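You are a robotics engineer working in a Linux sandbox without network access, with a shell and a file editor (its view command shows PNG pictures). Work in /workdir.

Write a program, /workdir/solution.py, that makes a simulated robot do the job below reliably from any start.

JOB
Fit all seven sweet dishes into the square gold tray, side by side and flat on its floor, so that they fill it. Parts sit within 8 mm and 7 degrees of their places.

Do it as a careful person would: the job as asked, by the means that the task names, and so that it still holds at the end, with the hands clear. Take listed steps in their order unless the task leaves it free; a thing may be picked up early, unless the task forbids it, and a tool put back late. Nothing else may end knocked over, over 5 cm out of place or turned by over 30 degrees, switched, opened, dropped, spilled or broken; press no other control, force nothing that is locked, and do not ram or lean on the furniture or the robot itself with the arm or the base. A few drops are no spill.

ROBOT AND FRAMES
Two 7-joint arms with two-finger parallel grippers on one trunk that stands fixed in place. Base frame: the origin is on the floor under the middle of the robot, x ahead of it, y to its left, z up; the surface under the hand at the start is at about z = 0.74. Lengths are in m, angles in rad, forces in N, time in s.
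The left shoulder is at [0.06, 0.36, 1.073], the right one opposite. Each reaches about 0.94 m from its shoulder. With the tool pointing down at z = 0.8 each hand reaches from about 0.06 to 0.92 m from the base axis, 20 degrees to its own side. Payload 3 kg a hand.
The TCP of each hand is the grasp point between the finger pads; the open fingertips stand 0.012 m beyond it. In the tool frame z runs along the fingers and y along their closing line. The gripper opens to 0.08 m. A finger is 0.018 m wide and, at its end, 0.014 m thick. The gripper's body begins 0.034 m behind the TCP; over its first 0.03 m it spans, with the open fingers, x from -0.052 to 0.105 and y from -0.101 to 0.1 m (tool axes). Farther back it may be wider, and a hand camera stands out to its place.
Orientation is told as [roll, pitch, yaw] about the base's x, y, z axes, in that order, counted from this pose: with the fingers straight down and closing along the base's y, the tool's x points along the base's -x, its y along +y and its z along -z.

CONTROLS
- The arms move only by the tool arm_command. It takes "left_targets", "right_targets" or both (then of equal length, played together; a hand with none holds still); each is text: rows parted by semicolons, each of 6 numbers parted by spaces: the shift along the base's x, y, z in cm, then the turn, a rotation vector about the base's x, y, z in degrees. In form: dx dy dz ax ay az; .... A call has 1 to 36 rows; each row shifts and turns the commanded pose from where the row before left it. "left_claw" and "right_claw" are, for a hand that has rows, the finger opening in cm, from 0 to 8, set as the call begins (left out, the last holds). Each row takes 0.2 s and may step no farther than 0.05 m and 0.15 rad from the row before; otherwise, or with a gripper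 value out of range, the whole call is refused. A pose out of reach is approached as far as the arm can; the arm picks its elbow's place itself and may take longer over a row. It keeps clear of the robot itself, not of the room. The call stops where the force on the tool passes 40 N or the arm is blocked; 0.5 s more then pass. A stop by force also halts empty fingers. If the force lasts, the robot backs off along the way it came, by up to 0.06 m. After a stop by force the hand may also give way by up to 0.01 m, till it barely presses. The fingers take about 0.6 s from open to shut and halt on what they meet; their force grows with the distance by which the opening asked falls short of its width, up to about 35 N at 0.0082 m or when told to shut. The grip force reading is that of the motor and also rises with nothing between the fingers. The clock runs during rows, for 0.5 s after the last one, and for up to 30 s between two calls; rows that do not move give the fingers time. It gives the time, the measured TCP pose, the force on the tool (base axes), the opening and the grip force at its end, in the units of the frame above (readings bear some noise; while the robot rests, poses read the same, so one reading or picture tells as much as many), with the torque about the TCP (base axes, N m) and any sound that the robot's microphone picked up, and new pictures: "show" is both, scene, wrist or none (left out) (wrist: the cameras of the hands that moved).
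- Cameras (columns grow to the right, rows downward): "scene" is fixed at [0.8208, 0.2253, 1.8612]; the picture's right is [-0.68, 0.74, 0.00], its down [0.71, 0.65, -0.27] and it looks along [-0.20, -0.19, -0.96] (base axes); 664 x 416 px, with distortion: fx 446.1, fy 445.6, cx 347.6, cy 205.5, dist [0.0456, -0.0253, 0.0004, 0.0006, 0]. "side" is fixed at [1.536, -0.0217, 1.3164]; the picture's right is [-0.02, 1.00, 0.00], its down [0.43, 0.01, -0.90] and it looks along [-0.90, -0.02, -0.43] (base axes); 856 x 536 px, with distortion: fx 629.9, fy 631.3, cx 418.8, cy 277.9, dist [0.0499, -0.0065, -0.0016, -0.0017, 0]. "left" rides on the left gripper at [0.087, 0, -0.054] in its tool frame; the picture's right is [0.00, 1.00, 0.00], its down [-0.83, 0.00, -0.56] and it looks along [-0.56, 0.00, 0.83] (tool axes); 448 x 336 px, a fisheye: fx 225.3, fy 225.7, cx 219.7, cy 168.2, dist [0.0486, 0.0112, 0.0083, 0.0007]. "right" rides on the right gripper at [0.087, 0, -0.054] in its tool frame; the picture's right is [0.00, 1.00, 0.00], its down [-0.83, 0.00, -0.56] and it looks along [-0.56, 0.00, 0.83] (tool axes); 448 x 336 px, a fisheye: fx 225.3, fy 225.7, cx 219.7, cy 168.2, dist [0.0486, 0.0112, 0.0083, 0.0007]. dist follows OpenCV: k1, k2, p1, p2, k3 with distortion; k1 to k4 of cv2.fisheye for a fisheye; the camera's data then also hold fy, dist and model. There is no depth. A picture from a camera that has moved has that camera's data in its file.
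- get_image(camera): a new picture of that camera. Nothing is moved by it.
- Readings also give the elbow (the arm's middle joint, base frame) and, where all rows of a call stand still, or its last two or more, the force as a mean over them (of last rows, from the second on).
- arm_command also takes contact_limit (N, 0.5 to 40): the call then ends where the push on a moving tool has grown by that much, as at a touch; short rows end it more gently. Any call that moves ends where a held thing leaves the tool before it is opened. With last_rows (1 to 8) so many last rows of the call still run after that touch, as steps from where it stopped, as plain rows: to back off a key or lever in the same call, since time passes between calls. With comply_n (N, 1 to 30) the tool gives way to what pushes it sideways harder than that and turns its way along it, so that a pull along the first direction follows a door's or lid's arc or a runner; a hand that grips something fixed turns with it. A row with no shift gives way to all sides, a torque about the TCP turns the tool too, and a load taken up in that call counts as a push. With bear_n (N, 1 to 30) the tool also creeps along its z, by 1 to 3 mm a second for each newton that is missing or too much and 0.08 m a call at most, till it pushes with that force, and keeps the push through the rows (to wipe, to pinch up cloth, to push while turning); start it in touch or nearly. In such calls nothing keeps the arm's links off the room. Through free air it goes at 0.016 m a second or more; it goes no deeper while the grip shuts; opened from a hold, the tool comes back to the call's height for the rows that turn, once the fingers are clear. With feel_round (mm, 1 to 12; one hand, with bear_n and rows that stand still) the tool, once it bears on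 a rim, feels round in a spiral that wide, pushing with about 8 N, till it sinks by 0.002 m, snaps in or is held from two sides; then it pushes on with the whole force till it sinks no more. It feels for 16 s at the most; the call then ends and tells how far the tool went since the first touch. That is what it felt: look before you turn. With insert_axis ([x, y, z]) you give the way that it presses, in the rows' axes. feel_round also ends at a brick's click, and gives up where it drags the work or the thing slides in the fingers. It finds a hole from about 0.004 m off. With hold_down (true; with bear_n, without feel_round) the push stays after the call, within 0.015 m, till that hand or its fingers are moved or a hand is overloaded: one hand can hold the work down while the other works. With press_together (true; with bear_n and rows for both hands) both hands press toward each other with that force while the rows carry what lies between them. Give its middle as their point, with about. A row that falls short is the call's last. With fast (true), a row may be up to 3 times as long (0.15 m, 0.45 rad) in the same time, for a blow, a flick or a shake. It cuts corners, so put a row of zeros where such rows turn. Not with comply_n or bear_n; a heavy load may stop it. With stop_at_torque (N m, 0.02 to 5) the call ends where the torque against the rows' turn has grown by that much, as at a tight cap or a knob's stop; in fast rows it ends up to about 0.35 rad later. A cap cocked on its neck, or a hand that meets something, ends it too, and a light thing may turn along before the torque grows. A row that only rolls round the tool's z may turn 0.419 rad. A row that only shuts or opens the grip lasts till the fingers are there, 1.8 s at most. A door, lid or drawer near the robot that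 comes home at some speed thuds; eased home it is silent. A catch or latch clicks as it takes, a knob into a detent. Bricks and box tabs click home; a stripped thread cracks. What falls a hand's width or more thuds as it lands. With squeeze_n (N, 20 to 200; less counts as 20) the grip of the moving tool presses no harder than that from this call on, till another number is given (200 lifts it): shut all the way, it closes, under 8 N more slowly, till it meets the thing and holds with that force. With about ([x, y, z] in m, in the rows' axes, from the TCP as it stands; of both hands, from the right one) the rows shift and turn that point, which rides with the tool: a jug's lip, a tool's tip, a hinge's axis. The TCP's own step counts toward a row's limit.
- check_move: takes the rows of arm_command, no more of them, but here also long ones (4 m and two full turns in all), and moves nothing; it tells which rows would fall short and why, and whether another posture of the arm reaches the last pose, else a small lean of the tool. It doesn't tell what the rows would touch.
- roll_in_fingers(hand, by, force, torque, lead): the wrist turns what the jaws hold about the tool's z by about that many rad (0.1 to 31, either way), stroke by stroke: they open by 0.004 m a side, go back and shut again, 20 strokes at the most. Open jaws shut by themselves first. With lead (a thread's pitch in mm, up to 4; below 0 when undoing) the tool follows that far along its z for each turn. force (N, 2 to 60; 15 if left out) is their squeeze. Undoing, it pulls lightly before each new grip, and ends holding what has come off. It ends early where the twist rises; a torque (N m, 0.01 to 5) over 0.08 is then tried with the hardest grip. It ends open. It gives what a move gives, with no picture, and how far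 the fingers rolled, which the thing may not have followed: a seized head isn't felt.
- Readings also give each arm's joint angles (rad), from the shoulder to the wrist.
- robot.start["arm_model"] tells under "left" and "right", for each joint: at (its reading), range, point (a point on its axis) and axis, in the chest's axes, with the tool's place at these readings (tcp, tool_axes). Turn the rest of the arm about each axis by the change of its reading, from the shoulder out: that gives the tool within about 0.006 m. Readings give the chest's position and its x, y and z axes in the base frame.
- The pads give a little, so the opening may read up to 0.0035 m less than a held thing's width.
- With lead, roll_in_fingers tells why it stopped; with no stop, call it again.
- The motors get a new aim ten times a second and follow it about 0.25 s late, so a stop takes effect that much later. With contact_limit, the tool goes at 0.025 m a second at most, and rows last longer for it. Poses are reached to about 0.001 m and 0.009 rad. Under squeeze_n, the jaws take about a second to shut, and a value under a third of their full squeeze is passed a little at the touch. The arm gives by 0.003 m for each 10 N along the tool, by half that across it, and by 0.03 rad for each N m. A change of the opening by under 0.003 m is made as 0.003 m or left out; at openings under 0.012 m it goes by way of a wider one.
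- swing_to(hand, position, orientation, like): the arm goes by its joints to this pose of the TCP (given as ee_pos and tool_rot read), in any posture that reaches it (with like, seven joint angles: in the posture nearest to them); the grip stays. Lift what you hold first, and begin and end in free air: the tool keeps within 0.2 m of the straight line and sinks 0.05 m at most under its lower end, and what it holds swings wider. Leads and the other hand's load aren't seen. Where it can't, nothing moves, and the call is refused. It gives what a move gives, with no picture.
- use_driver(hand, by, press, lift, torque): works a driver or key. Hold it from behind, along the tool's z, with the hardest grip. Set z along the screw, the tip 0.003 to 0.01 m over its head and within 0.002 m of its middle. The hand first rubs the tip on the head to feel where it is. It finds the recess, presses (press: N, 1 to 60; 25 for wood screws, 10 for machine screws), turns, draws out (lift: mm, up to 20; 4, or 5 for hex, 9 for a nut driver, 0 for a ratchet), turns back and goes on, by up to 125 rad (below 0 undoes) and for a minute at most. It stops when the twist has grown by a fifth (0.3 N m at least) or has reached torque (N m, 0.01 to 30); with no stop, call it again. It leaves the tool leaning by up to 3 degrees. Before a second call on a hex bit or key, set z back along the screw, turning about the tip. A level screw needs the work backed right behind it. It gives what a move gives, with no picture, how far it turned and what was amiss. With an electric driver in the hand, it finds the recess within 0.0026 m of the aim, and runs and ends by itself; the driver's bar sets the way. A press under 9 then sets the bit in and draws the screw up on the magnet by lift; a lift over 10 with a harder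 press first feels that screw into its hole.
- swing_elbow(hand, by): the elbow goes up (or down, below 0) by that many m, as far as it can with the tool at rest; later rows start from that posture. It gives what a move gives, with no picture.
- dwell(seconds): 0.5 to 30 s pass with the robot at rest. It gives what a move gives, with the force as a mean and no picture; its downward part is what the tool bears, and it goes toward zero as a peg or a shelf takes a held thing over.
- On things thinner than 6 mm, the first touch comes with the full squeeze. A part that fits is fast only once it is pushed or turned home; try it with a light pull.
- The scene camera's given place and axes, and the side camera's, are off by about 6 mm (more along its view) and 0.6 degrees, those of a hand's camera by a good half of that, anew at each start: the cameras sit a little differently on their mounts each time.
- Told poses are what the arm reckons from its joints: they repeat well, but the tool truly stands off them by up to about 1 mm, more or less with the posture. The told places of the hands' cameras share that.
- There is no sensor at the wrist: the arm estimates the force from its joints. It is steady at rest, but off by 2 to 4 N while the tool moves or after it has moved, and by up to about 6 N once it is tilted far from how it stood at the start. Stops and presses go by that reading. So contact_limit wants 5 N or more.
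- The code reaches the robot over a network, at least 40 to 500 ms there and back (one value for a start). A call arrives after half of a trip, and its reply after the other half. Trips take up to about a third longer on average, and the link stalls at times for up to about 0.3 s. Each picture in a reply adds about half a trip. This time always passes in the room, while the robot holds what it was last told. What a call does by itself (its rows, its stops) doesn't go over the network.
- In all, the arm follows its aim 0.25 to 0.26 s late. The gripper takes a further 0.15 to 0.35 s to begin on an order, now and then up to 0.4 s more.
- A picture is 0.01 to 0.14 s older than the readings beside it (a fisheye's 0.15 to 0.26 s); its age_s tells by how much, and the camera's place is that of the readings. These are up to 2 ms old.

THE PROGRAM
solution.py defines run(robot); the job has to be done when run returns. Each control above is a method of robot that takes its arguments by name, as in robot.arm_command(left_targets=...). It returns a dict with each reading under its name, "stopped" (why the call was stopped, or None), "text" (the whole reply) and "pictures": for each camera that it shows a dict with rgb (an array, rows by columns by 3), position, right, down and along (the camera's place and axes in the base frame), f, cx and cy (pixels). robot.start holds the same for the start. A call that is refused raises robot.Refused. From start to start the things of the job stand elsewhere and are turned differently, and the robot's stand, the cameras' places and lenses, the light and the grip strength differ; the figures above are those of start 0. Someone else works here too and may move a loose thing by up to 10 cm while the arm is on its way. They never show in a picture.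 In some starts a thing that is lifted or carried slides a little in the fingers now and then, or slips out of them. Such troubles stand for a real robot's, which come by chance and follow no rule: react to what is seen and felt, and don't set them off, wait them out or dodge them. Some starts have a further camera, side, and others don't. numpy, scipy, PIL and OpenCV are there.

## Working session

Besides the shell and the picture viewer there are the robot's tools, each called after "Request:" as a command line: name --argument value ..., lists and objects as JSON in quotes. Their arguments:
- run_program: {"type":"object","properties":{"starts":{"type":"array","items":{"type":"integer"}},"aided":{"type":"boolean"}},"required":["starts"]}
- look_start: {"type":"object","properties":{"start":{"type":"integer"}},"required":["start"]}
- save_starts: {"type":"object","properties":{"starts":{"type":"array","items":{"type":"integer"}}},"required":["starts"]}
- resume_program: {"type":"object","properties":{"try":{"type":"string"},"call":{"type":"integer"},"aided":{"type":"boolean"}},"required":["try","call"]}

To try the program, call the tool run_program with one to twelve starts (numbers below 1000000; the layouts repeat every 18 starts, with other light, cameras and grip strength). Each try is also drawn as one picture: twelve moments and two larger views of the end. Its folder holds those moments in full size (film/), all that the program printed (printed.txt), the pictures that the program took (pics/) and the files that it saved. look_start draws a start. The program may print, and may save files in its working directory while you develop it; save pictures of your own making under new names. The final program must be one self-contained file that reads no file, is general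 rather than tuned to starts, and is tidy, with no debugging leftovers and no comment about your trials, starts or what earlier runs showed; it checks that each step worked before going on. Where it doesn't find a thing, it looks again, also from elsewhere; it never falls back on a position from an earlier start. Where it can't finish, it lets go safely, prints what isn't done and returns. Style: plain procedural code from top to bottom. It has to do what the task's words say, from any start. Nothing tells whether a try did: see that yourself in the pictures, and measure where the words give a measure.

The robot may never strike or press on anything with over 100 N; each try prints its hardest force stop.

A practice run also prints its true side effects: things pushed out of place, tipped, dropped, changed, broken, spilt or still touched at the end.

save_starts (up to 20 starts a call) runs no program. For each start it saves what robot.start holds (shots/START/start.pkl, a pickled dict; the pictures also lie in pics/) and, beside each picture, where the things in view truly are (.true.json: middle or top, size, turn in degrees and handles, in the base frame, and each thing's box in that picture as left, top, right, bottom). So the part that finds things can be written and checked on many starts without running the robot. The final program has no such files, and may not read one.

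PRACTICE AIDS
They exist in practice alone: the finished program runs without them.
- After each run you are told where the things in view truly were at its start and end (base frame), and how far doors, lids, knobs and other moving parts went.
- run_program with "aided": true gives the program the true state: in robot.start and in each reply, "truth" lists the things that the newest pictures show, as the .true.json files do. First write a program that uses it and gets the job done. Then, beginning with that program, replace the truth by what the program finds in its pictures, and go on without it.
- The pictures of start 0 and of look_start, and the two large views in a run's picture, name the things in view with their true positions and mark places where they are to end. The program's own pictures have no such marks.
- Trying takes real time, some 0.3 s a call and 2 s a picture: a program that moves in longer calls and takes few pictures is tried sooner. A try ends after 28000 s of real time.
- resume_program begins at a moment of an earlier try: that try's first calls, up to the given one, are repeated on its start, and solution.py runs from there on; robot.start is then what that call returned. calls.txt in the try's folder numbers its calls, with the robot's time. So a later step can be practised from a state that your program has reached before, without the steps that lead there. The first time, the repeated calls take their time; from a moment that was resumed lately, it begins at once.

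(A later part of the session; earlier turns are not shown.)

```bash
        if taking >= 100:
            continue
        for goal, turn in itertools.product(goals, range(SYMMETRY[dish['kind']])):
            goal = goal @ flat_pose(0, 0, 0, 2 * np.pi * turn / SYMMETRY[dish['kind']])
            cost = taking + pose_cost(job, hand, goal @ grasp_pose(quarter, pitch), ahead) + 10 * abs(pitch)
            if cost < 100:
                options.append({'cost': cost, 'hand': hand, 'quarter': quarter, 'pitch': pitch, 'roll': roll, 'goal': goal})
    return sorted(options, key=lambda option: option['cost'])


def choose_slots(job):
    """Give each dish its slot, in that turn of the pattern which suits the arms best."""
    dishes = sorted(job['dishes'], key=lambda dish: [kind for kind, *_ in SLOTS].index(dish['kind'].replace('back-', '')))
    plans = []
    for quarter_turns in range(4):
        slots = slot_poses(job, quarter_turns)
        places = [job['tray']['pose'] @ pose for _, pose in slots]
        costs = {}
        for (i, dish), (j, (kind, _)) in itertools.product(enumerate(dishes), enumerate(slots)):
            if dish['kind'].endswith(kind):
                options = grasp_options(job, dish, [places[j]], places[:j] + places[j + 1:])
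                costs[i, j] = options[0]['cost'] if options else 30
                costs[i, j] += 2 * apart(dish['pose'], places[j])[0]
        for order in itertools.permutations(range(len(slots))):
            if all(pair in costs for pair in enumerate(order)):
                plans.append((sum(costs[pair] for pair in enumerate(order)), [slots[j][1] for j in order]))
    for dish, slot in zip(dishes, min(plans, key=lambda plan: plan[0])[1]):
        dish['slot'] = slot
    job['dishes'] = dishes


def best_place(job, dish):
    """The pose in the tray that leaves most room round this dish and those to come, and the gap round it."""
    into_tray = inverse(job['tray']['pose'])
    fixed = [footprint(other['kind'], into_tray @ other['pose']) for other in job['dishes']
             if other['seated'] and other is not dish]
    loose = [dish] + [other for other in job['dishes'] if not other['seated'] and other is not dish]

    def poses(shifts):
        return [pose_at((x / 1000, y / 1000, 0)) @ other['slot'] @ flat_pose(0, 0, 0, yaw / 60)
                for other, (x, y, yaw) in zip(loose, shifts.reshape(-1, 3))]

    def gaps(foot, neighbours):
        return np.concatenate([TRAY_HALF - TRAY_WALL - np.abs(foot).ravel()]
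                              + [distance_outside(foot, other) for other in neighbours]
                              + [distance_outside(other, foot) for other in neighbours])

    def crowding(shifts):
        feet = [footprint(other['kind'], pose) for other, pose in zip(loose, poses(shifts))]
        all_gaps = np.concatenate([gaps(foot, fixed + feet[:i]) for i, foot in enumerate(feet)])
        return np.log(np.exp(-all_gaps / 0.0006).sum()) + 0.002 * shifts @ shifts

    pose = poses(minimize(crowding, np.zeros(3 * len(loose)), options={'maxiter': 15, 'eps': 1e-3}).x)[0]
    return pose, gaps(footprint(dish['kind'], pose), fixed).min()


# ---------------------------------------------------------------- handling a dish

def carry_height(job, dish, goal):
    """The height for a dish's underside on its way: higher where it would pass close to an obstacle."""
    way = np.linspace(dish['pose'][:2, 3], goal[:2, 3], 30)
    radius = np.linalg.norm(FOOT[dish['kind']], axis=1).max()
    close = len(job['obstacles']) and np.linalg.norm(way[:, None] - job['obstacles'], axis=2).min() < radius + 0.02
    return job['table'] + (0.125 if close else CARRY)


def at_level(pose, z):
    return raised(pose, z - pose[2, 3])


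def choose_grasp(job, dish, goals):
    """The best way to take a dish to one of the goals that the arm says it can follow."""
    seated = [other['pose'] for other in job['dishes'] if other['seated']]
    for option in grasp_options(job, dish, goals, seated)[:12]:
        height = carry_height(job, dish, option['goal'])
        taking = dish['pose'] @ grasp_pose(option['quarter'], option['pitch'], option['roll'])
        setting = option['goal'] @ grasp_pose(option['quarter'], option['pitch'])
        way = [at_level(taking, height + KNOB_Z), taking, at_level(taking, height + KNOB_Z),
               at_level(setting, height + KNOB_Z), setting]
        park(job, HANDS[1 - HANDS.index(option['hand'])])
        if can_follow(job, option['hand'], way):
            return option
    return None


def pick(job, dish, option):
    """Take a dish by its knob; gives its pose in the tool's frame, or None."""
    hand = option['hand']
    grasp = grasp_pose(option['quarter'], option['pitch'], option['roll'])
    expected = dish['pose']
    if not travel(job, hand, expected @ raised(grasp, 0.032)):
        return None
    if not confirm(job, dish, [look(job, hand)], SLIDING, WIDE):
        print(f"The {dish['kind']} dish is no longer where it was.")
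        dish['lost'] = True
        return None
    if apart(dish['pose'], expected)[0] > 0.004 and not move(job, hand, dish['pose'] @ raised(grasp, 0.032)):
        return None
    if not move(job, hand, dish['pose'] @ grasp, contact_limit=8):
        return None
    error = inverse(tool_pose(job, hand)) @ dish['pose'] @ grasp
    set_fingers(job, hand, 0)
    if not holds_knob(job, hand):
        dish['lost'] = True
        return None
    # The pads centre the knob and square it up; only what lies in their plane is left of the error.
    error = pose_at(error[:3, 3] * (1, 0, 1), turn_of(error) * (0, 1, 0))
    return error @ inverse(grasp_pose(option['quarter'], option['pitch']))


def measure_grip(job, hand, dish, grip, view):
    """The held dish's pose in the tool's frame as the view shows it; None if it can't be made out."""
    dish['pose'] = view['tool'] @ grip
    if not confirm(job, dish, [view], IN_FINGERS, WIDE, view['tool']):
        return None
    return inverse(view['tool']) @ dish['pose']


def update_tray(job, views):
    """Measure the tray and the dishes in it anew; tells whether the tray is where it was."""
    last = job['tray']['pose']
    if not confirm(job, job['tray'], views, RESTING, NARROW):
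        return False
    for dish in job['dishes']:
        if dish['seated']:
            dish['pose'] = job['tray']['pose'] @ inverse(last) @ dish['pose']
            confirm(job, dish, views, RESTING, NARROW)
    return True


def lower_into_tray(job, hand, dish, grip, goal):
    """Bring a held dish down onto the tray's floor in steps, looking before each; tells whether it got there."""
    turn = flat_pose(0, 0, 0, round(yaw_of(inverse(job['tray']['pose'] @ dish['slot']) @ goal) / (np.pi / 2)) * np.pi / 2)
    place = None
    for height in (DISH_HEIGHT + 0.007, 0.0003):
        view = look(job, hand)
        measured = measure_grip(job, hand, dish, grip, view)
        grip = grip if measured is None else measured
        update_tray(job, [view])
        if place is None:
            place, gap = best_place(job, dish)
        target = raised(job['tray']['pose'] @ place @ turn, height) @ inverse(grip)
        if height < 0.01:
            move(job, hand, at_level(target, job['aim'][hand][2, 3]))
        if not move(job, hand, target, contact_limit=8) and not holds_knob(job, hand):
            return False
    measure_grip(job, hand, dish, grip, look(job, hand))
    return True


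def is_in_slot(job, dish):
    error = inverse(job['tray']['pose'] @ dish['slot']) @ dish['pose']
    return (np.linalg.norm(error[:2, 3]) < 0.006 and abs(error[2, 3]) < 0.002 and tilt_of(error) < 0.04
            and abs(wrap(yaw_of(error), 2 * np.pi / SYMMETRY[dish['kind']])) < 0.08)


def bring(job, dish):
    """One attempt to take a dish to its slot."""
    option = choose_grasp(job, dish, [job['tray']['pose'] @ dish['slot']])
    if option is None:
        print(f"No way to take the {dish['kind']} dish.")
        return
    hand, height = option['hand'], carry_height(job, dish, option['goal'])
    grip = pick(job, dish, option)
    if grip is not None:
        carried = (move(job, hand, at_level(job['aim'][hand], height + KNOB_Z))
                   and move(job, hand, at_level(option['goal'], height) @ inverse(grip))
                   and lower_into_tray(job, hand, dish, grip, option['goal']))
        if not holds_knob(job, hand):
            print(f"The {dish['kind']} dish slipped out of the fingers.")
            dish.update(pose=tool_pose(job, hand) @ grip, lost=True)
    set_fingers(job, hand, OPENING_CM)
    rise(job, hand, travel_height(job))
    if grip is not None and not dish['lost']:
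        view = look(job, hand)
        dish['pose'] = flat_pose(*dish['pose'][:2, 3], job['table'] + TRAY_FLOOR, yaw_of(dish['pose']))
        update_tray(job, [view])
        dish['lost'] = not confirm(job, dish, [view], SLIDING, NARROW)
        dish['seated'] = not dish['lost'] and is_in_slot(job, dish)


# ---------------------------------------------------------------- the job

def run(robot):
    job = {'robot': robot, 'reading': robot.start, 'table': TABLE_Z, 'dishes': [], 'tray': None,
           'mount': {hand: np.zeros(6) for hand in HANDS}}
    job['aim'] = {hand: tool_pose(job, hand) for hand in HANDS}
    for hand in HANDS:
        set_fingers(job, hand, OPENING_CM)
    if not (survey(job) or survey(job)):
        print('Not done: not all things were found.')
        return
    choose_slots(job)
    while True:
        waiting = [dish for dish in job['dishes'] if not dish['seated'] and dish['tries'] < 5]
        if not waiting:
            break
        dish = waiting[0]
        dish['tries'] += 1
        if not dish['lost'] or search(job, dish):
            bring(job, dish)
    views_of(job, job['tray']['pose'][:3, 3], 0.19, (-0.8, 0.8))
    for hand in HANDS:
        park(job, hand)
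    print('seated:', [dish['seated'] for dish in job['dishes']])
E
cat > dev/wrap.py <<'E'


# ================= development wrapper (never part of the final program)
import pickle as _pk, time as _tm, traceback as _tb, copy as _cp
_LOG = []
_run, _look, _move, _confirm, _support = run, look, move, confirm, support
def _fmt(p): return '(%.4f %.4f %.4f yaw %.1f tilt %.1f)' % (*p[:3, 3], np.degrees(yaw_of(p)), np.degrees(tilt_of(p)))
def _state(job):
    return _cp.deepcopy({k: job.get(k) for k in ('tray', 'dishes', 'mount', 'table', 'obstacles')})
_JOB = {}
def look(job, camera):
    _JOB['job'] = job
    if _LOG: _LOG[-1]['after'] = _state(job)
    v = _look(job, camera)
    _LOG.append({'view': {k: x for k, x in v.items() if k != 'image'}, 'before': _state(job), 't': job['reading']['t'], 'truth': _JOB.get('truth')})
    print('  look', len(_LOG) - 1, camera, 't', job['reading']['t'])
    return v
def move(job, hand, goal, **o):
    ok = _move(job, hand, goal, **o)
    r = job['reading']
    if not ok or o:
        d, a = apart(tool_pose(job, hand), goal)
        print('  move', hand, 't', r['t'], 'ok' if ok else 'FAILED', r['stopped'], 'err %.1f mm %.2f deg' % (d * 1000, np.degrees(a)), 'z %.4f' % r[hand + '_ee_pos'][2], 'F', r[hand + '_wrist_force'], 'w', r[hand + '_width'], '' if ok else r['text'][:300].replace('\n', ' | '))
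    snd = [l for l in r['text'].split('\n') if 'sound' in l or 'heard' in l]
    if snd: print('  SOUND', snd)
    return ok
def confirm(job, thing, views, play, reaches, frame=None):
    last = thing['pose']; ok = _confirm(job, thing, views, play, reaches, frame)
    e = inverse(frame if frame is not None else last) @ thing['pose'] @ inverse(last) @ (frame if frame is not None else last)
    print('    confirm', thing['kind'], 'HELD' if frame is not None else '', 'ok' if ok else 'NO', '%.2f' % _JOB.get('s', -1), 'd', np.round(e[:3, 3] * 1000, 1), np.round(np.degrees(turn_of(e)), 1))
    return ok
def support(thing, views, others):
    s = _support(thing, views, others); _JOB['s'] = s
    return s
def _traced(name, show):
    f = globals().get(name)
    if f is None: return
    def g(*a, **k):
        t = _tm.process_time(); r = f(*a, **k)
        print(name, '%.1fs' % (_tm.process_time() - t), show(a, r)); return r
    globals()[name] = g
_traced('survey', lambda a, r: '%s table %.4f mounts %s obstacles %d\n' % (r, a[0]['table'], {h: np.round(np.r_[m[:3] * 1000, np.degrees(m[3:])], 2).tolist() for h, m in a[0]['mount'].items()}, len(a[0].get('obstacles', []))) + '\n'.join('   %s %s like %.2f sup %.2f' % (d['kind'], _fmt(d['pose']), d.get('likeness', 0), d.get('support', 0)) for d in [a[0]['tray']] + a[0]['dishes'] if d))
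_traced('choose_slots', lambda a, r: '')
_traced('choose_grasp', lambda a, r: '%s %s' % (a[1]['kind'], r and {k: (round(float(v), 2) if not isinstance(v, str) else v) for k, v in r.items() if k != 'goal'}))
_traced('best_place', lambda a, r: '%s gap %.1f mm' % (a[1]['kind'], r[1] * 1000))
_traced('refind', lambda a, r: '%s %s %s' % (a[1]['kind'], r, _fmt(a[1]['pose'])))
_traced('bring', lambda a, r: '=== %s seated %s lost %s %s' % (a[1]['kind'], a[1]['seated'], a[1]['lost'], _fmt(a[1]['pose'])))
class _Robot:
    def __init__(s, r): s.r = r; s.start = r.start; s.Refused = r.Refused
    def __getattr__(s, n):
        def f(**k):
            out = getattr(s.r, n)(**k)
            if n == 'get_image': _JOB['truth'] = out.get('truth')
            if n == 'check_move' and 'short' in out['text']: print('  check:', out['text'][:260])
            return out
        return f
def run(robot):
    try:
        _run(_Robot(robot))
    except Exception:
        print(_tb.format_exc())
    if _LOG: _LOG[-1]['after'] = _state(_JOB['job'])
    _pk.dump(_LOG, open('log.pkl', 'wb'))
    print('CPU %.0f s' % _tm.process_time())
E
cat dev/core.py dev/wrap.py > solution.py; python3 -c "import solution"; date
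```

```text
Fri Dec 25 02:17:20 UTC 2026
```

Request:
run_program --starts '[0]' --aided true

```text
start 0: the program ran to its end; ended at 394 s after 205 calls; force stops 0; side effects: none; picture: runs/004_start0/film.png
truly, at the start (base frame, m): gold sweet tray middle [0.653, 0.024, 0.751], turned -90.0 degrees; large teal dish middle [0.667, 0.222, 0.767], turned 2.0 degrees; large teal dish middle [0.64, -0.223, 0.767], turned 173.0 degrees; cream dish middle [0.571, -0.433, 0.767], turned -20.0 degrees; slanted blue dish middle [0.762, -0.448, 0.767], turned 92.0 degrees; small pink dish middle [0.829, 0.23, 0.767], turned 71.0 degrees; square yellow dish middle [0.692, 0.431, 0.767], turned -62.0 degrees; small pink dish middle [0.483, 0.235, 0.767], turned -177.0 degrees
truly, at the end (base frame, m): gold sweet tray middle [0.653, 0.024, 0.751], turned -90.0 degrees; large teal dish middle [0.651, 0.082, 0.775], turned -180.0 degrees; large teal dish middle [0.594, 0.023, 0.775], turned -90.0 degrees; cream dish middle [0.735, -0.057, 0.775], turned -135.0 degrees; slanted blue dish middle [0.624, -0.059, 0.775], turned -180.0 degrees; small pink dish middle [0.736, 0.083, 0.775], turned 90.0 degrees; square yellow dish middle [0.71, 0.023, 0.775], turned -45.0 degrees; small pink dish middle [0.652, -0.004, 0.775], turned 1.0 degrees
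  -0.3  0. ]
    confirm tray  ok 1.00 d [ 0.  -0.2  0. ] [-0.   0.   0.2]
    confirm large  ok 1.00 d [-0.1  0.1 -0. ] [-0.  -0.   0.2]
    confirm large  ok 1.00 d [-0.1 -0.3  0. ] [-0.  0. -0.]
    confirm medium  ok 1.00 d [-0.   0.1 -0. ] [-0. -0. -0.]
    confirm slanted  ok 1.00 d [ 0.1 -0.1 -0. ] [ 0.  -0.  -0.2]
  move left t 350.7 ok None err 2.6 mm 0.37 deg z 0.7970 F [1.1, 2.9, -2.1] w 0.0158 
  look 55 left t 350.7
    confirm small HELD ok 1.00 d [ 0.  -0.2  0.6] [ 0.2  0.1 -0. ]
  look 56 left t 354.9
    confirm tray  ok 0.91 d [-0.2  0.4 -0. ] [ 0. -0. -0.]
    confirm large  ok 1.00 d [ 0.  -0.1 -0. ] [ 0.   0.  -0.1]
    confirm large  ok 1.00 d [ 0.   0.4 -0. ] [ 0.  0. -0.]
    confirm medium  ok 1.00 d [-0.1 -0.1 -0. ] [-0.  0. -0.]
    confirm slanted  ok 0.97 d [-0.4  0.1 -0. ] [-0.   0.   0.2]
    confirm small  ok 1.00 d [-0.3  0.2 -0. ] [-0.  -0.  -0.1]
bring 0.6s === small seated True lost False (0.6515 -0.0115 0.7478 yaw 0.4 tilt 0.0)
choose_grasp 0.1s small {'cost': 1.53, 'hand': 'left', 'quarter': 2.0, 'pitch': 0.0, 'roll': 0.0}
  look 57 left t 360.9
    confirm small  ok 1.00 d [-0.5  0.1 -0. ] [-0.  -0.   0.2]
  move left t 364.2 ok None err 2.3 mm 0.29 deg z 0.7878 F [0.1, 1.2, -2.1] w 0.0318 
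  look 58 left t 369.8
    confirm small HELD ok 0.98 d [ 0.6  0.3 -1.1] [-0.2  0.3  0.1]
    confirm tray  NO 0.00 d [0. 0. 0.] [ 0. -0. -0.]
best_place 0.2s small gap 2.8 mm
  move left t 373.3 ok None err 2.4 mm 0.20 deg z 0.8292 F [0.8, 0.9, -3.4] w 0.0158 
  look 59 left t 373.3
    confirm small HELD ok 1.00 d [-0.3  0.   0.3] [-0.  -0.6 -0. ]
    confirm tray  NO 0.00 d [0. 0. 0.] [ 0. -0. -0.]
  move left t 378.0 ok None err 2.0 mm 0.17 deg z 0.7974 F [0.6, 2.0, -1.7] w 0.0158 
  look 60 left t 378.0
    confirm small HELD ok 1.00 d [-0.2 -0.   0.4] [0.  0.1 0. ]
  look 61 left t 382.1
    confirm tray  ok 1.00 d [ 0.8 -0.   0. ] [ 0.  0. -0.]
    confirm large  ok 1.00 d [ 0.4 -0.   0. ] [ 0.  0. -0.]
    confirm large  ok 1.00 d [-0.2  0.9 -0. ] [-0.   0.   0.1]
    confirm medium  ok 0.86 d [ 0.4 -0.2  0. ] [ 0.   0.  -0.1]
    confirm slanted  ok 0.82 d [-0.2  0.4  0. ] [-0.  -0.   0.1]
    confirm small  ok 0.97 d [ 0.2 -1.   0. ] [ 0. -0.  0.]
    confirm small  ok 1.00 d [-0.1  0.4 -0. ] [-0.  -0.   0.1]
bring 0.6s === small seated True lost False (0.7444 0.0822 0.7478 yaw 89.9 tilt 0.0)
  look 62 left t 384.9
  look 63 left t 389.3
seated: [np.True_, np.True_, np.True_, np.True_, False, np.True_, np.True_]
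CPU 23 s
```

```bash
cd /workdir; grep -v "confirm [a-z-]*  ok" runs/004_start0/printed.txt | cut -c1-260 | head -150
```

```text
  look 0 left t 8.7
  look 1 left t 12.1
  look 2 left t 15.7
  look 3 left t 19.0
  look 4 right t 24.7
  look 5 right t 28.0
  look 6 right t 31.2
  look 7 right t 34.5
  look 8 right t 40.1
  look 9 right t 44.2
  look 10 right t 48.4
  look 11 left t 57.6
  look 12 left t 61.8
  look 13 left t 65.9
  look 14 scene t 65.9
survey 9.1s True table 0.7398 mounts {'left': [-0.3, 2.52, 1.54, 0.14, -0.03, 0.28], 'right': [0.78, -2.75, 7.25, -0.47, -0.01, -0.42]} obstacles 215
   tray (0.6525 0.0242 0.7398 yaw 0.1 tilt 0.0) like 1.00 sup 0.00
   large (0.6425 -0.2060 0.7396 yaw 173.5 tilt 0.0) like 0.95 sup 1.00
   square (0.6916 0.4312 0.7406 yaw 27.9 tilt 0.0) like 1.00 sup 0.93
   large (0.6682 0.2054 0.7400 yaw 2.5 tilt 0.0) like 0.93 sup 0.99
   medium (0.5678 -0.4437 0.7396 yaw -20.2 tilt 0.0) like 0.90 sup 1.00
   slanted (0.7633 -0.4481 0.7398 yaw 91.7 tilt 0.0) like 0.82 sup 1.00
   small (0.4824 0.2425 0.7400 yaw -176.7 tilt 0.0) like 0.86 sup 0.93
   small (0.8367 0.2280 0.7397 yaw 70.7 tilt 0.0) like 0.80 sup 0.98
choose_slots 4.6s 
choose_grasp 0.1s large {'cost': 0.39, 'hand': 'right', 'quarter': 2.0, 'pitch': 0.0, 'roll': 0.0}
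  look 15 right t 86.7
  move right t 89.9 ok None err 1.6 mm 0.19 deg z 0.7861 F [2.4, -0.8, 3.0] w 0.0316 
  look 16 right t 97.1
    confirm large HELD ok 0.87 d [-0.2  0.3 -0.4] [-0.3  0.1  0.1]
best_place 0.4s large gap 2.4 mm
  move right t 100.7 ok None err 1.8 mm 0.22 deg z 0.8257 F [0.6, -0.2, -1.2] w 0.0159 
  look 17 right t 100.7
    confirm large HELD ok 0.83 d [-0.3  0.2  0.1] [-0.1  0.3 -0.2]
    confirm tray  NO 0.00 d [-0. -0.  0.] [-0. -0.  0.]
  move right t 105.5 ok None err 1.4 mm 0.07 deg z 0.7944 F [5.8, -1.4, 0.7] w 0.0159 
  look 18 right t 105.5
    confirm large HELD ok 0.88 d [0.2 0.1 0.4] [-0.1  0.4 -0.2]
  look 19 right t 109.5
bring 0.7s === large seated True lost False (0.5769 0.0236 0.7478 yaw -89.8 tilt 0.0)
choose_grasp 0.1s large {'cost': 0.58, 'hand': 'left', 'quarter': 0.0, 'pitch': 0.0, 'roll': 0.0}
  look 20 left t 119.7
  move left t 122.9 ok None err 1.5 mm 0.18 deg z 0.7847 F [-0.7, 2.1, -0.6] w 0.0318 
  look 21 left t 132.0
    confirm large HELD ok 0.97 d [0.6 0.2 0.4] [-0.3 -0.1 -0.1]
best_place 0.3s large gap 2.7 mm
  move left t 135.5 FAILED None err 3.2 mm 0.18 deg z 0.8228 F [0.9, 2.4, -5.2] w 0.0159 t: 135.5 | left_ee_pos: [0.6498, 0.1009, 0.8228] | left_tool_rot: [-0.004, 0.002, 3.14] | left_wrist_force: [0.9, 2.4, -5.2] | left_mean force: [1.06, 2.1, -4.45] | left_t
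  look 22 left t 135.5
    confirm large HELD ok 1.00 d [-0.2  0.1 -0.1] [-0.1  0.   0.1]
    confirm tray  NO 0.00 d [0. 0. 0.] [-0.  0.  0.]
  move left t 137.8 FAILED None err 3.1 mm 0.43 deg z 0.8228 F [1.0, 2.4, -5.2] w 0.0159 t: 137.8 | left_ee_pos: [0.6498, 0.1009, 0.8228] | left_tool_rot: [-0.004, 0.002, 3.138] | left_wrist_force: [1.0, 2.4, -5.2] | left_mean force: [0.95, 2.41, -5.24] | left
  move left t 140.3 FAILED stopped in row 3 (left hand): the force on the tool changed by as much as was asked; the commanded pose now lies on the row's line, as far along as the tool got err 1.3 mm 0.48 deg z 0.7929 F [1.8, 0.9, -2.8] w 0.0159 t: 140.3 | left
  look 23 left t 140.3
    confirm large HELD ok 0.97 d [-0.1 -0.1  0.4] [ 0.2 -0.1 -0.2]
  look 24 left t 144.3
bring 0.6s === large seated True lost False (0.6512 0.1001 0.7478 yaw -180.0 tilt 0.0)
choose_grasp 0.1s medium {'cost': 3.39, 'hand': 'right', 'quarter': 3.0, 'pitch': 0.0, 'roll': 0.0}
  look 25 right t 157.3
  move right t 160.6 ok None err 2.1 mm 0.25 deg z 0.7845 F [1.4, -0.4, 1.0] w 0.0319 
  look 26 right t 171.3
    confirm medium HELD ok 1.00 d [0.4 0.9 0.4] [-0.2  0.2  0. ]
    confirm tray  NO 0.00 d [ 0.  0. -0.] [ 0.  0. -0.]
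best_place 0.2s medium gap 3.0 mm
  move right t 174.8 ok None err 1.8 mm 0.25 deg z 0.8254 F [1.3, -2.0, -0.2] w 0.0158 
  look 27 right t 174.8
    confirm medium HELD ok 1.00 d [-0.1  0.4  0.2] [-0.1 -0.1 -0.1]
    confirm tray  NO 0.00 d [ 0.  0. -0.] [ 0.  0. -0.]
  move right t 179.5 ok None err 1.8 mm 0.32 deg z 0.7933 F [0.1, -0.7, 0.1] w 0.0158 
  look 28 right t 179.5
    confirm medium HELD ok 1.00 d [-0.2 -0.3  0.1] [ 0.1 -0.1  0. ]
  look 29 right t 183.4
    confirm tray  NO 0.00 d [ 0.  0. -0.] [ 0.  0. -0.]
bring 0.6s === medium seated True lost False (0.7259 -0.0486 0.7478 yaw -134.8 tilt 0.0)
choose_grasp 0.1s slanted {'cost': 1.97, 'hand': 'right', 'quarter': 2.0, 'pitch': 0.0, 'roll': 0.0}
  look 30 right t 193.2
  move right t 196.4 ok None err 1.3 mm 0.59 deg z 0.7862 F [-1.8, -2.4, 1.6] w 0.0318 
  look 31 right t 203.4
    confirm slanted HELD ok 1.00 d [0.2 0.2 0. ] [-0.2 -0.1 -0.1]
    confirm medium  NO 0.00 d [ 0. -0.  0.] [ 0. -0. -0.]
best_place 0.2s slanted gap 2.5 mm
  move right t 206.8 ok None err 1.0 mm 0.40 deg z 0.8256 F [-0.1, 0.5, -1.1] w 0.0158 
  look 32 right t 206.8
    confirm slanted HELD ok 1.00 d [ 0.3  0.3 -0.1] [-0.4 -0.1 -0. ]
    confirm medium  NO 0.00 d [0. 0. 0.] [-0.  0. -0.]
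  move right t 211.7 ok None err 1.0 mm 0.29 deg z 0.7945 F [-0.5, -1.0, 1.1] w 0.0158 
  look 33 right t 211.7
    confirm slanted HELD ok 1.00 d [-0.1 -0.1 -0.3] [ 0.1 -0.4 -0.1]
  look 34 right t 215.7
bring 0.7s === slanted seated True lost False (0.6245 -0.0591 0.7478 yaw -179.8 tilt 0.0)
choose_grasp 0.1s square {'cost': 0.84, 'hand': 'left', 'quarter': 3.0, 'pitch': 0.0, 'roll': 0.0}
  look 35 left t 225.5
    confirm square  NO 0.56 d [0. 0. 0.] [ 0. -0. -0.]
The square dish is no longer where it was.
bring 0.2s === square seated False lost True (0.6916 0.4312 0.7406 yaw 27.9 tilt 0.0)
  look 36 left t 231.3
  look 37 left t 235.5
refind 1.1s square True (0.6916 0.4316 0.7398 yaw 27.8 tilt 0.0)
choose_grasp 0.1s square {'cost': 0.86, 'hand': 'left', 'quarter': 3.0, 'pitch': 0.0, 'roll': 0.0}
  look 38 left t 243.5
  move left t 246.8 ok None err 1.4 mm 0.23 deg z 0.7862 F [-0.7, 1.3, 0.6] w 0.0319 
  move left t 250.0 FAILED stopped in row 4 (left hand): the held thing left the tool; the commanded pose is now the measured one err 1.2 mm 0.23 deg z 0.8587 F [2.3, 2.8, -1.8] w 0.0 t: 250.0 | left_ee_pos: [0.6925, 0.4303, 0.8587] | left_tool_rot: [0.002, 0.
The square dish slipped out of the fingers.
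bring 0.2s === square seated False lost True (0.6920 0.4314 0.8123 yaw 27.9 tilt 0.1)
  look 39 left t 255.3
  look 40 left t 259.5
refind 1.0s square True (0.6842 0.4250 0.7398 yaw 39.2 tilt 0.0)
choose_grasp 0.1s square {'cost': 0.37, 'hand': 'left', 'quarter': 3.0, 'pitch': 0.0, 'roll': 0.0}
  look 41 left t 267.2
    confirm square  NO 0.57 d [0. 0. 0.] [-0. -0. -0.]
The square dish is no longer where it was.
bring 0.1s === square seated False lost True (0.6842 0.4250 0.7398 yaw 39.2 tilt 0.0)
  look 42 left t 272.8
  look 43 left t 276.9
refind 0.9s square True (0.6843 0.4251 0.7398 yaw 39.3 tilt 0.0)
choose_grasp 0.1s square {'cost': 0.37, 'hand': 'left', 'quarter': 3.0, 'pitch': 0.0, 'roll': 0.0}
  look 44 left t 284.5
    confirm square  NO 0.51 d [-0. -0.  0.] [ 0. -0. -0.]
The square dish is no longer where it was.
bring 0.1s === square seated False lost True (0.6843 0.4251 0.7398 yaw 39.3 tilt 0.0)
  look 45 left t 290.1
  look 46 left t 294.1
refind 1.1s square True (0.6843 0.4249 0.7398 yaw 39.3 tilt 0.0)
choose_grasp 0.1s square {'cost': 0.37, 'hand': 'left', 'quarter': 3.0, 'pitch': 0.0, 'roll': 0.0}
  look 47 left t 301.8
  move left t 305.0 ok None err 1.6 mm 0.18 deg z 0.7873 F [1.9, 2.5, -1.3] w 0.032 
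  look 48 left t 312.0
    confirm square HELD ok 0.73 d [ 2.7 -0.1  0.2] [-0.1  1.8 -0.3]
best_place 0.1s square gap 3.0 mm
  move left t 315.4 ok None err 1.5 mm 0.24 deg z 0.8287 F [-0.3, 2.8, -2.3] w 0.0158 
  look 49 left t 315.4
    confirm square HELD NO 0.55 d [0. 0. 0.] [-0. -0. -0.]
  move left t 320.2 ok None err 1.5 mm 0.23 deg z 0.7970 F [1.4, 2.1, -1.2] w 0.0158 
  look 50 left t 320.2
    confirm square HELD ok 0.79 d [-1.5  0.2 -1.6] [-0.3 -3.4 -0.1]
  look 51 left t 324.1
    confirm square  NO 0.56 d [-0.  0.  0.] [ 0.  0. -0.]
bring 0.6s === square seated False lost True (0.7111 0.0231 0.7478 yaw 45.3 tilt 0.0)
choose_grasp 0.1s small {'cost': 0.52, 'hand': 'left', 'quarter': 2.0, 'pitch': 0.0, 'roll': 0.0}
  look 52 left t 330.1
  move left t 333.3 ok None err 1.5 mm 0.17 deg z 0.7872 F [-0.3, 2.4, 1.3] w 0.0318 
  look 53 left t 342.5
    confirm small HELD ok 1.00 d [-0.4  0.  -0.2] [-0.   0.8  0. ]
best_place 0.1s small gap 3.0 mm
  move left t 345.9 ok None err 2.4 mm 0.05 deg z 0.8291 F [1.9, 2.4, -1.0] w 0.0158 
  look 54 left t 345.9
    confirm small HELD ok 1.00 d [ 0.5  0.1 -0.4] [-0.  -0.3  0. ]
  move left t 350.7 ok None err 2.6 mm 0.37 deg z 0.7970 F [1.1, 2.9, -2.1] w 0.0158 
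  look 55 left t 350.7
    confirm small HELD ok 1.00 d [ 0.  -0.2  0.6] [ 0.2  0.1 -0. ]
  look 56 left t 354.9
```

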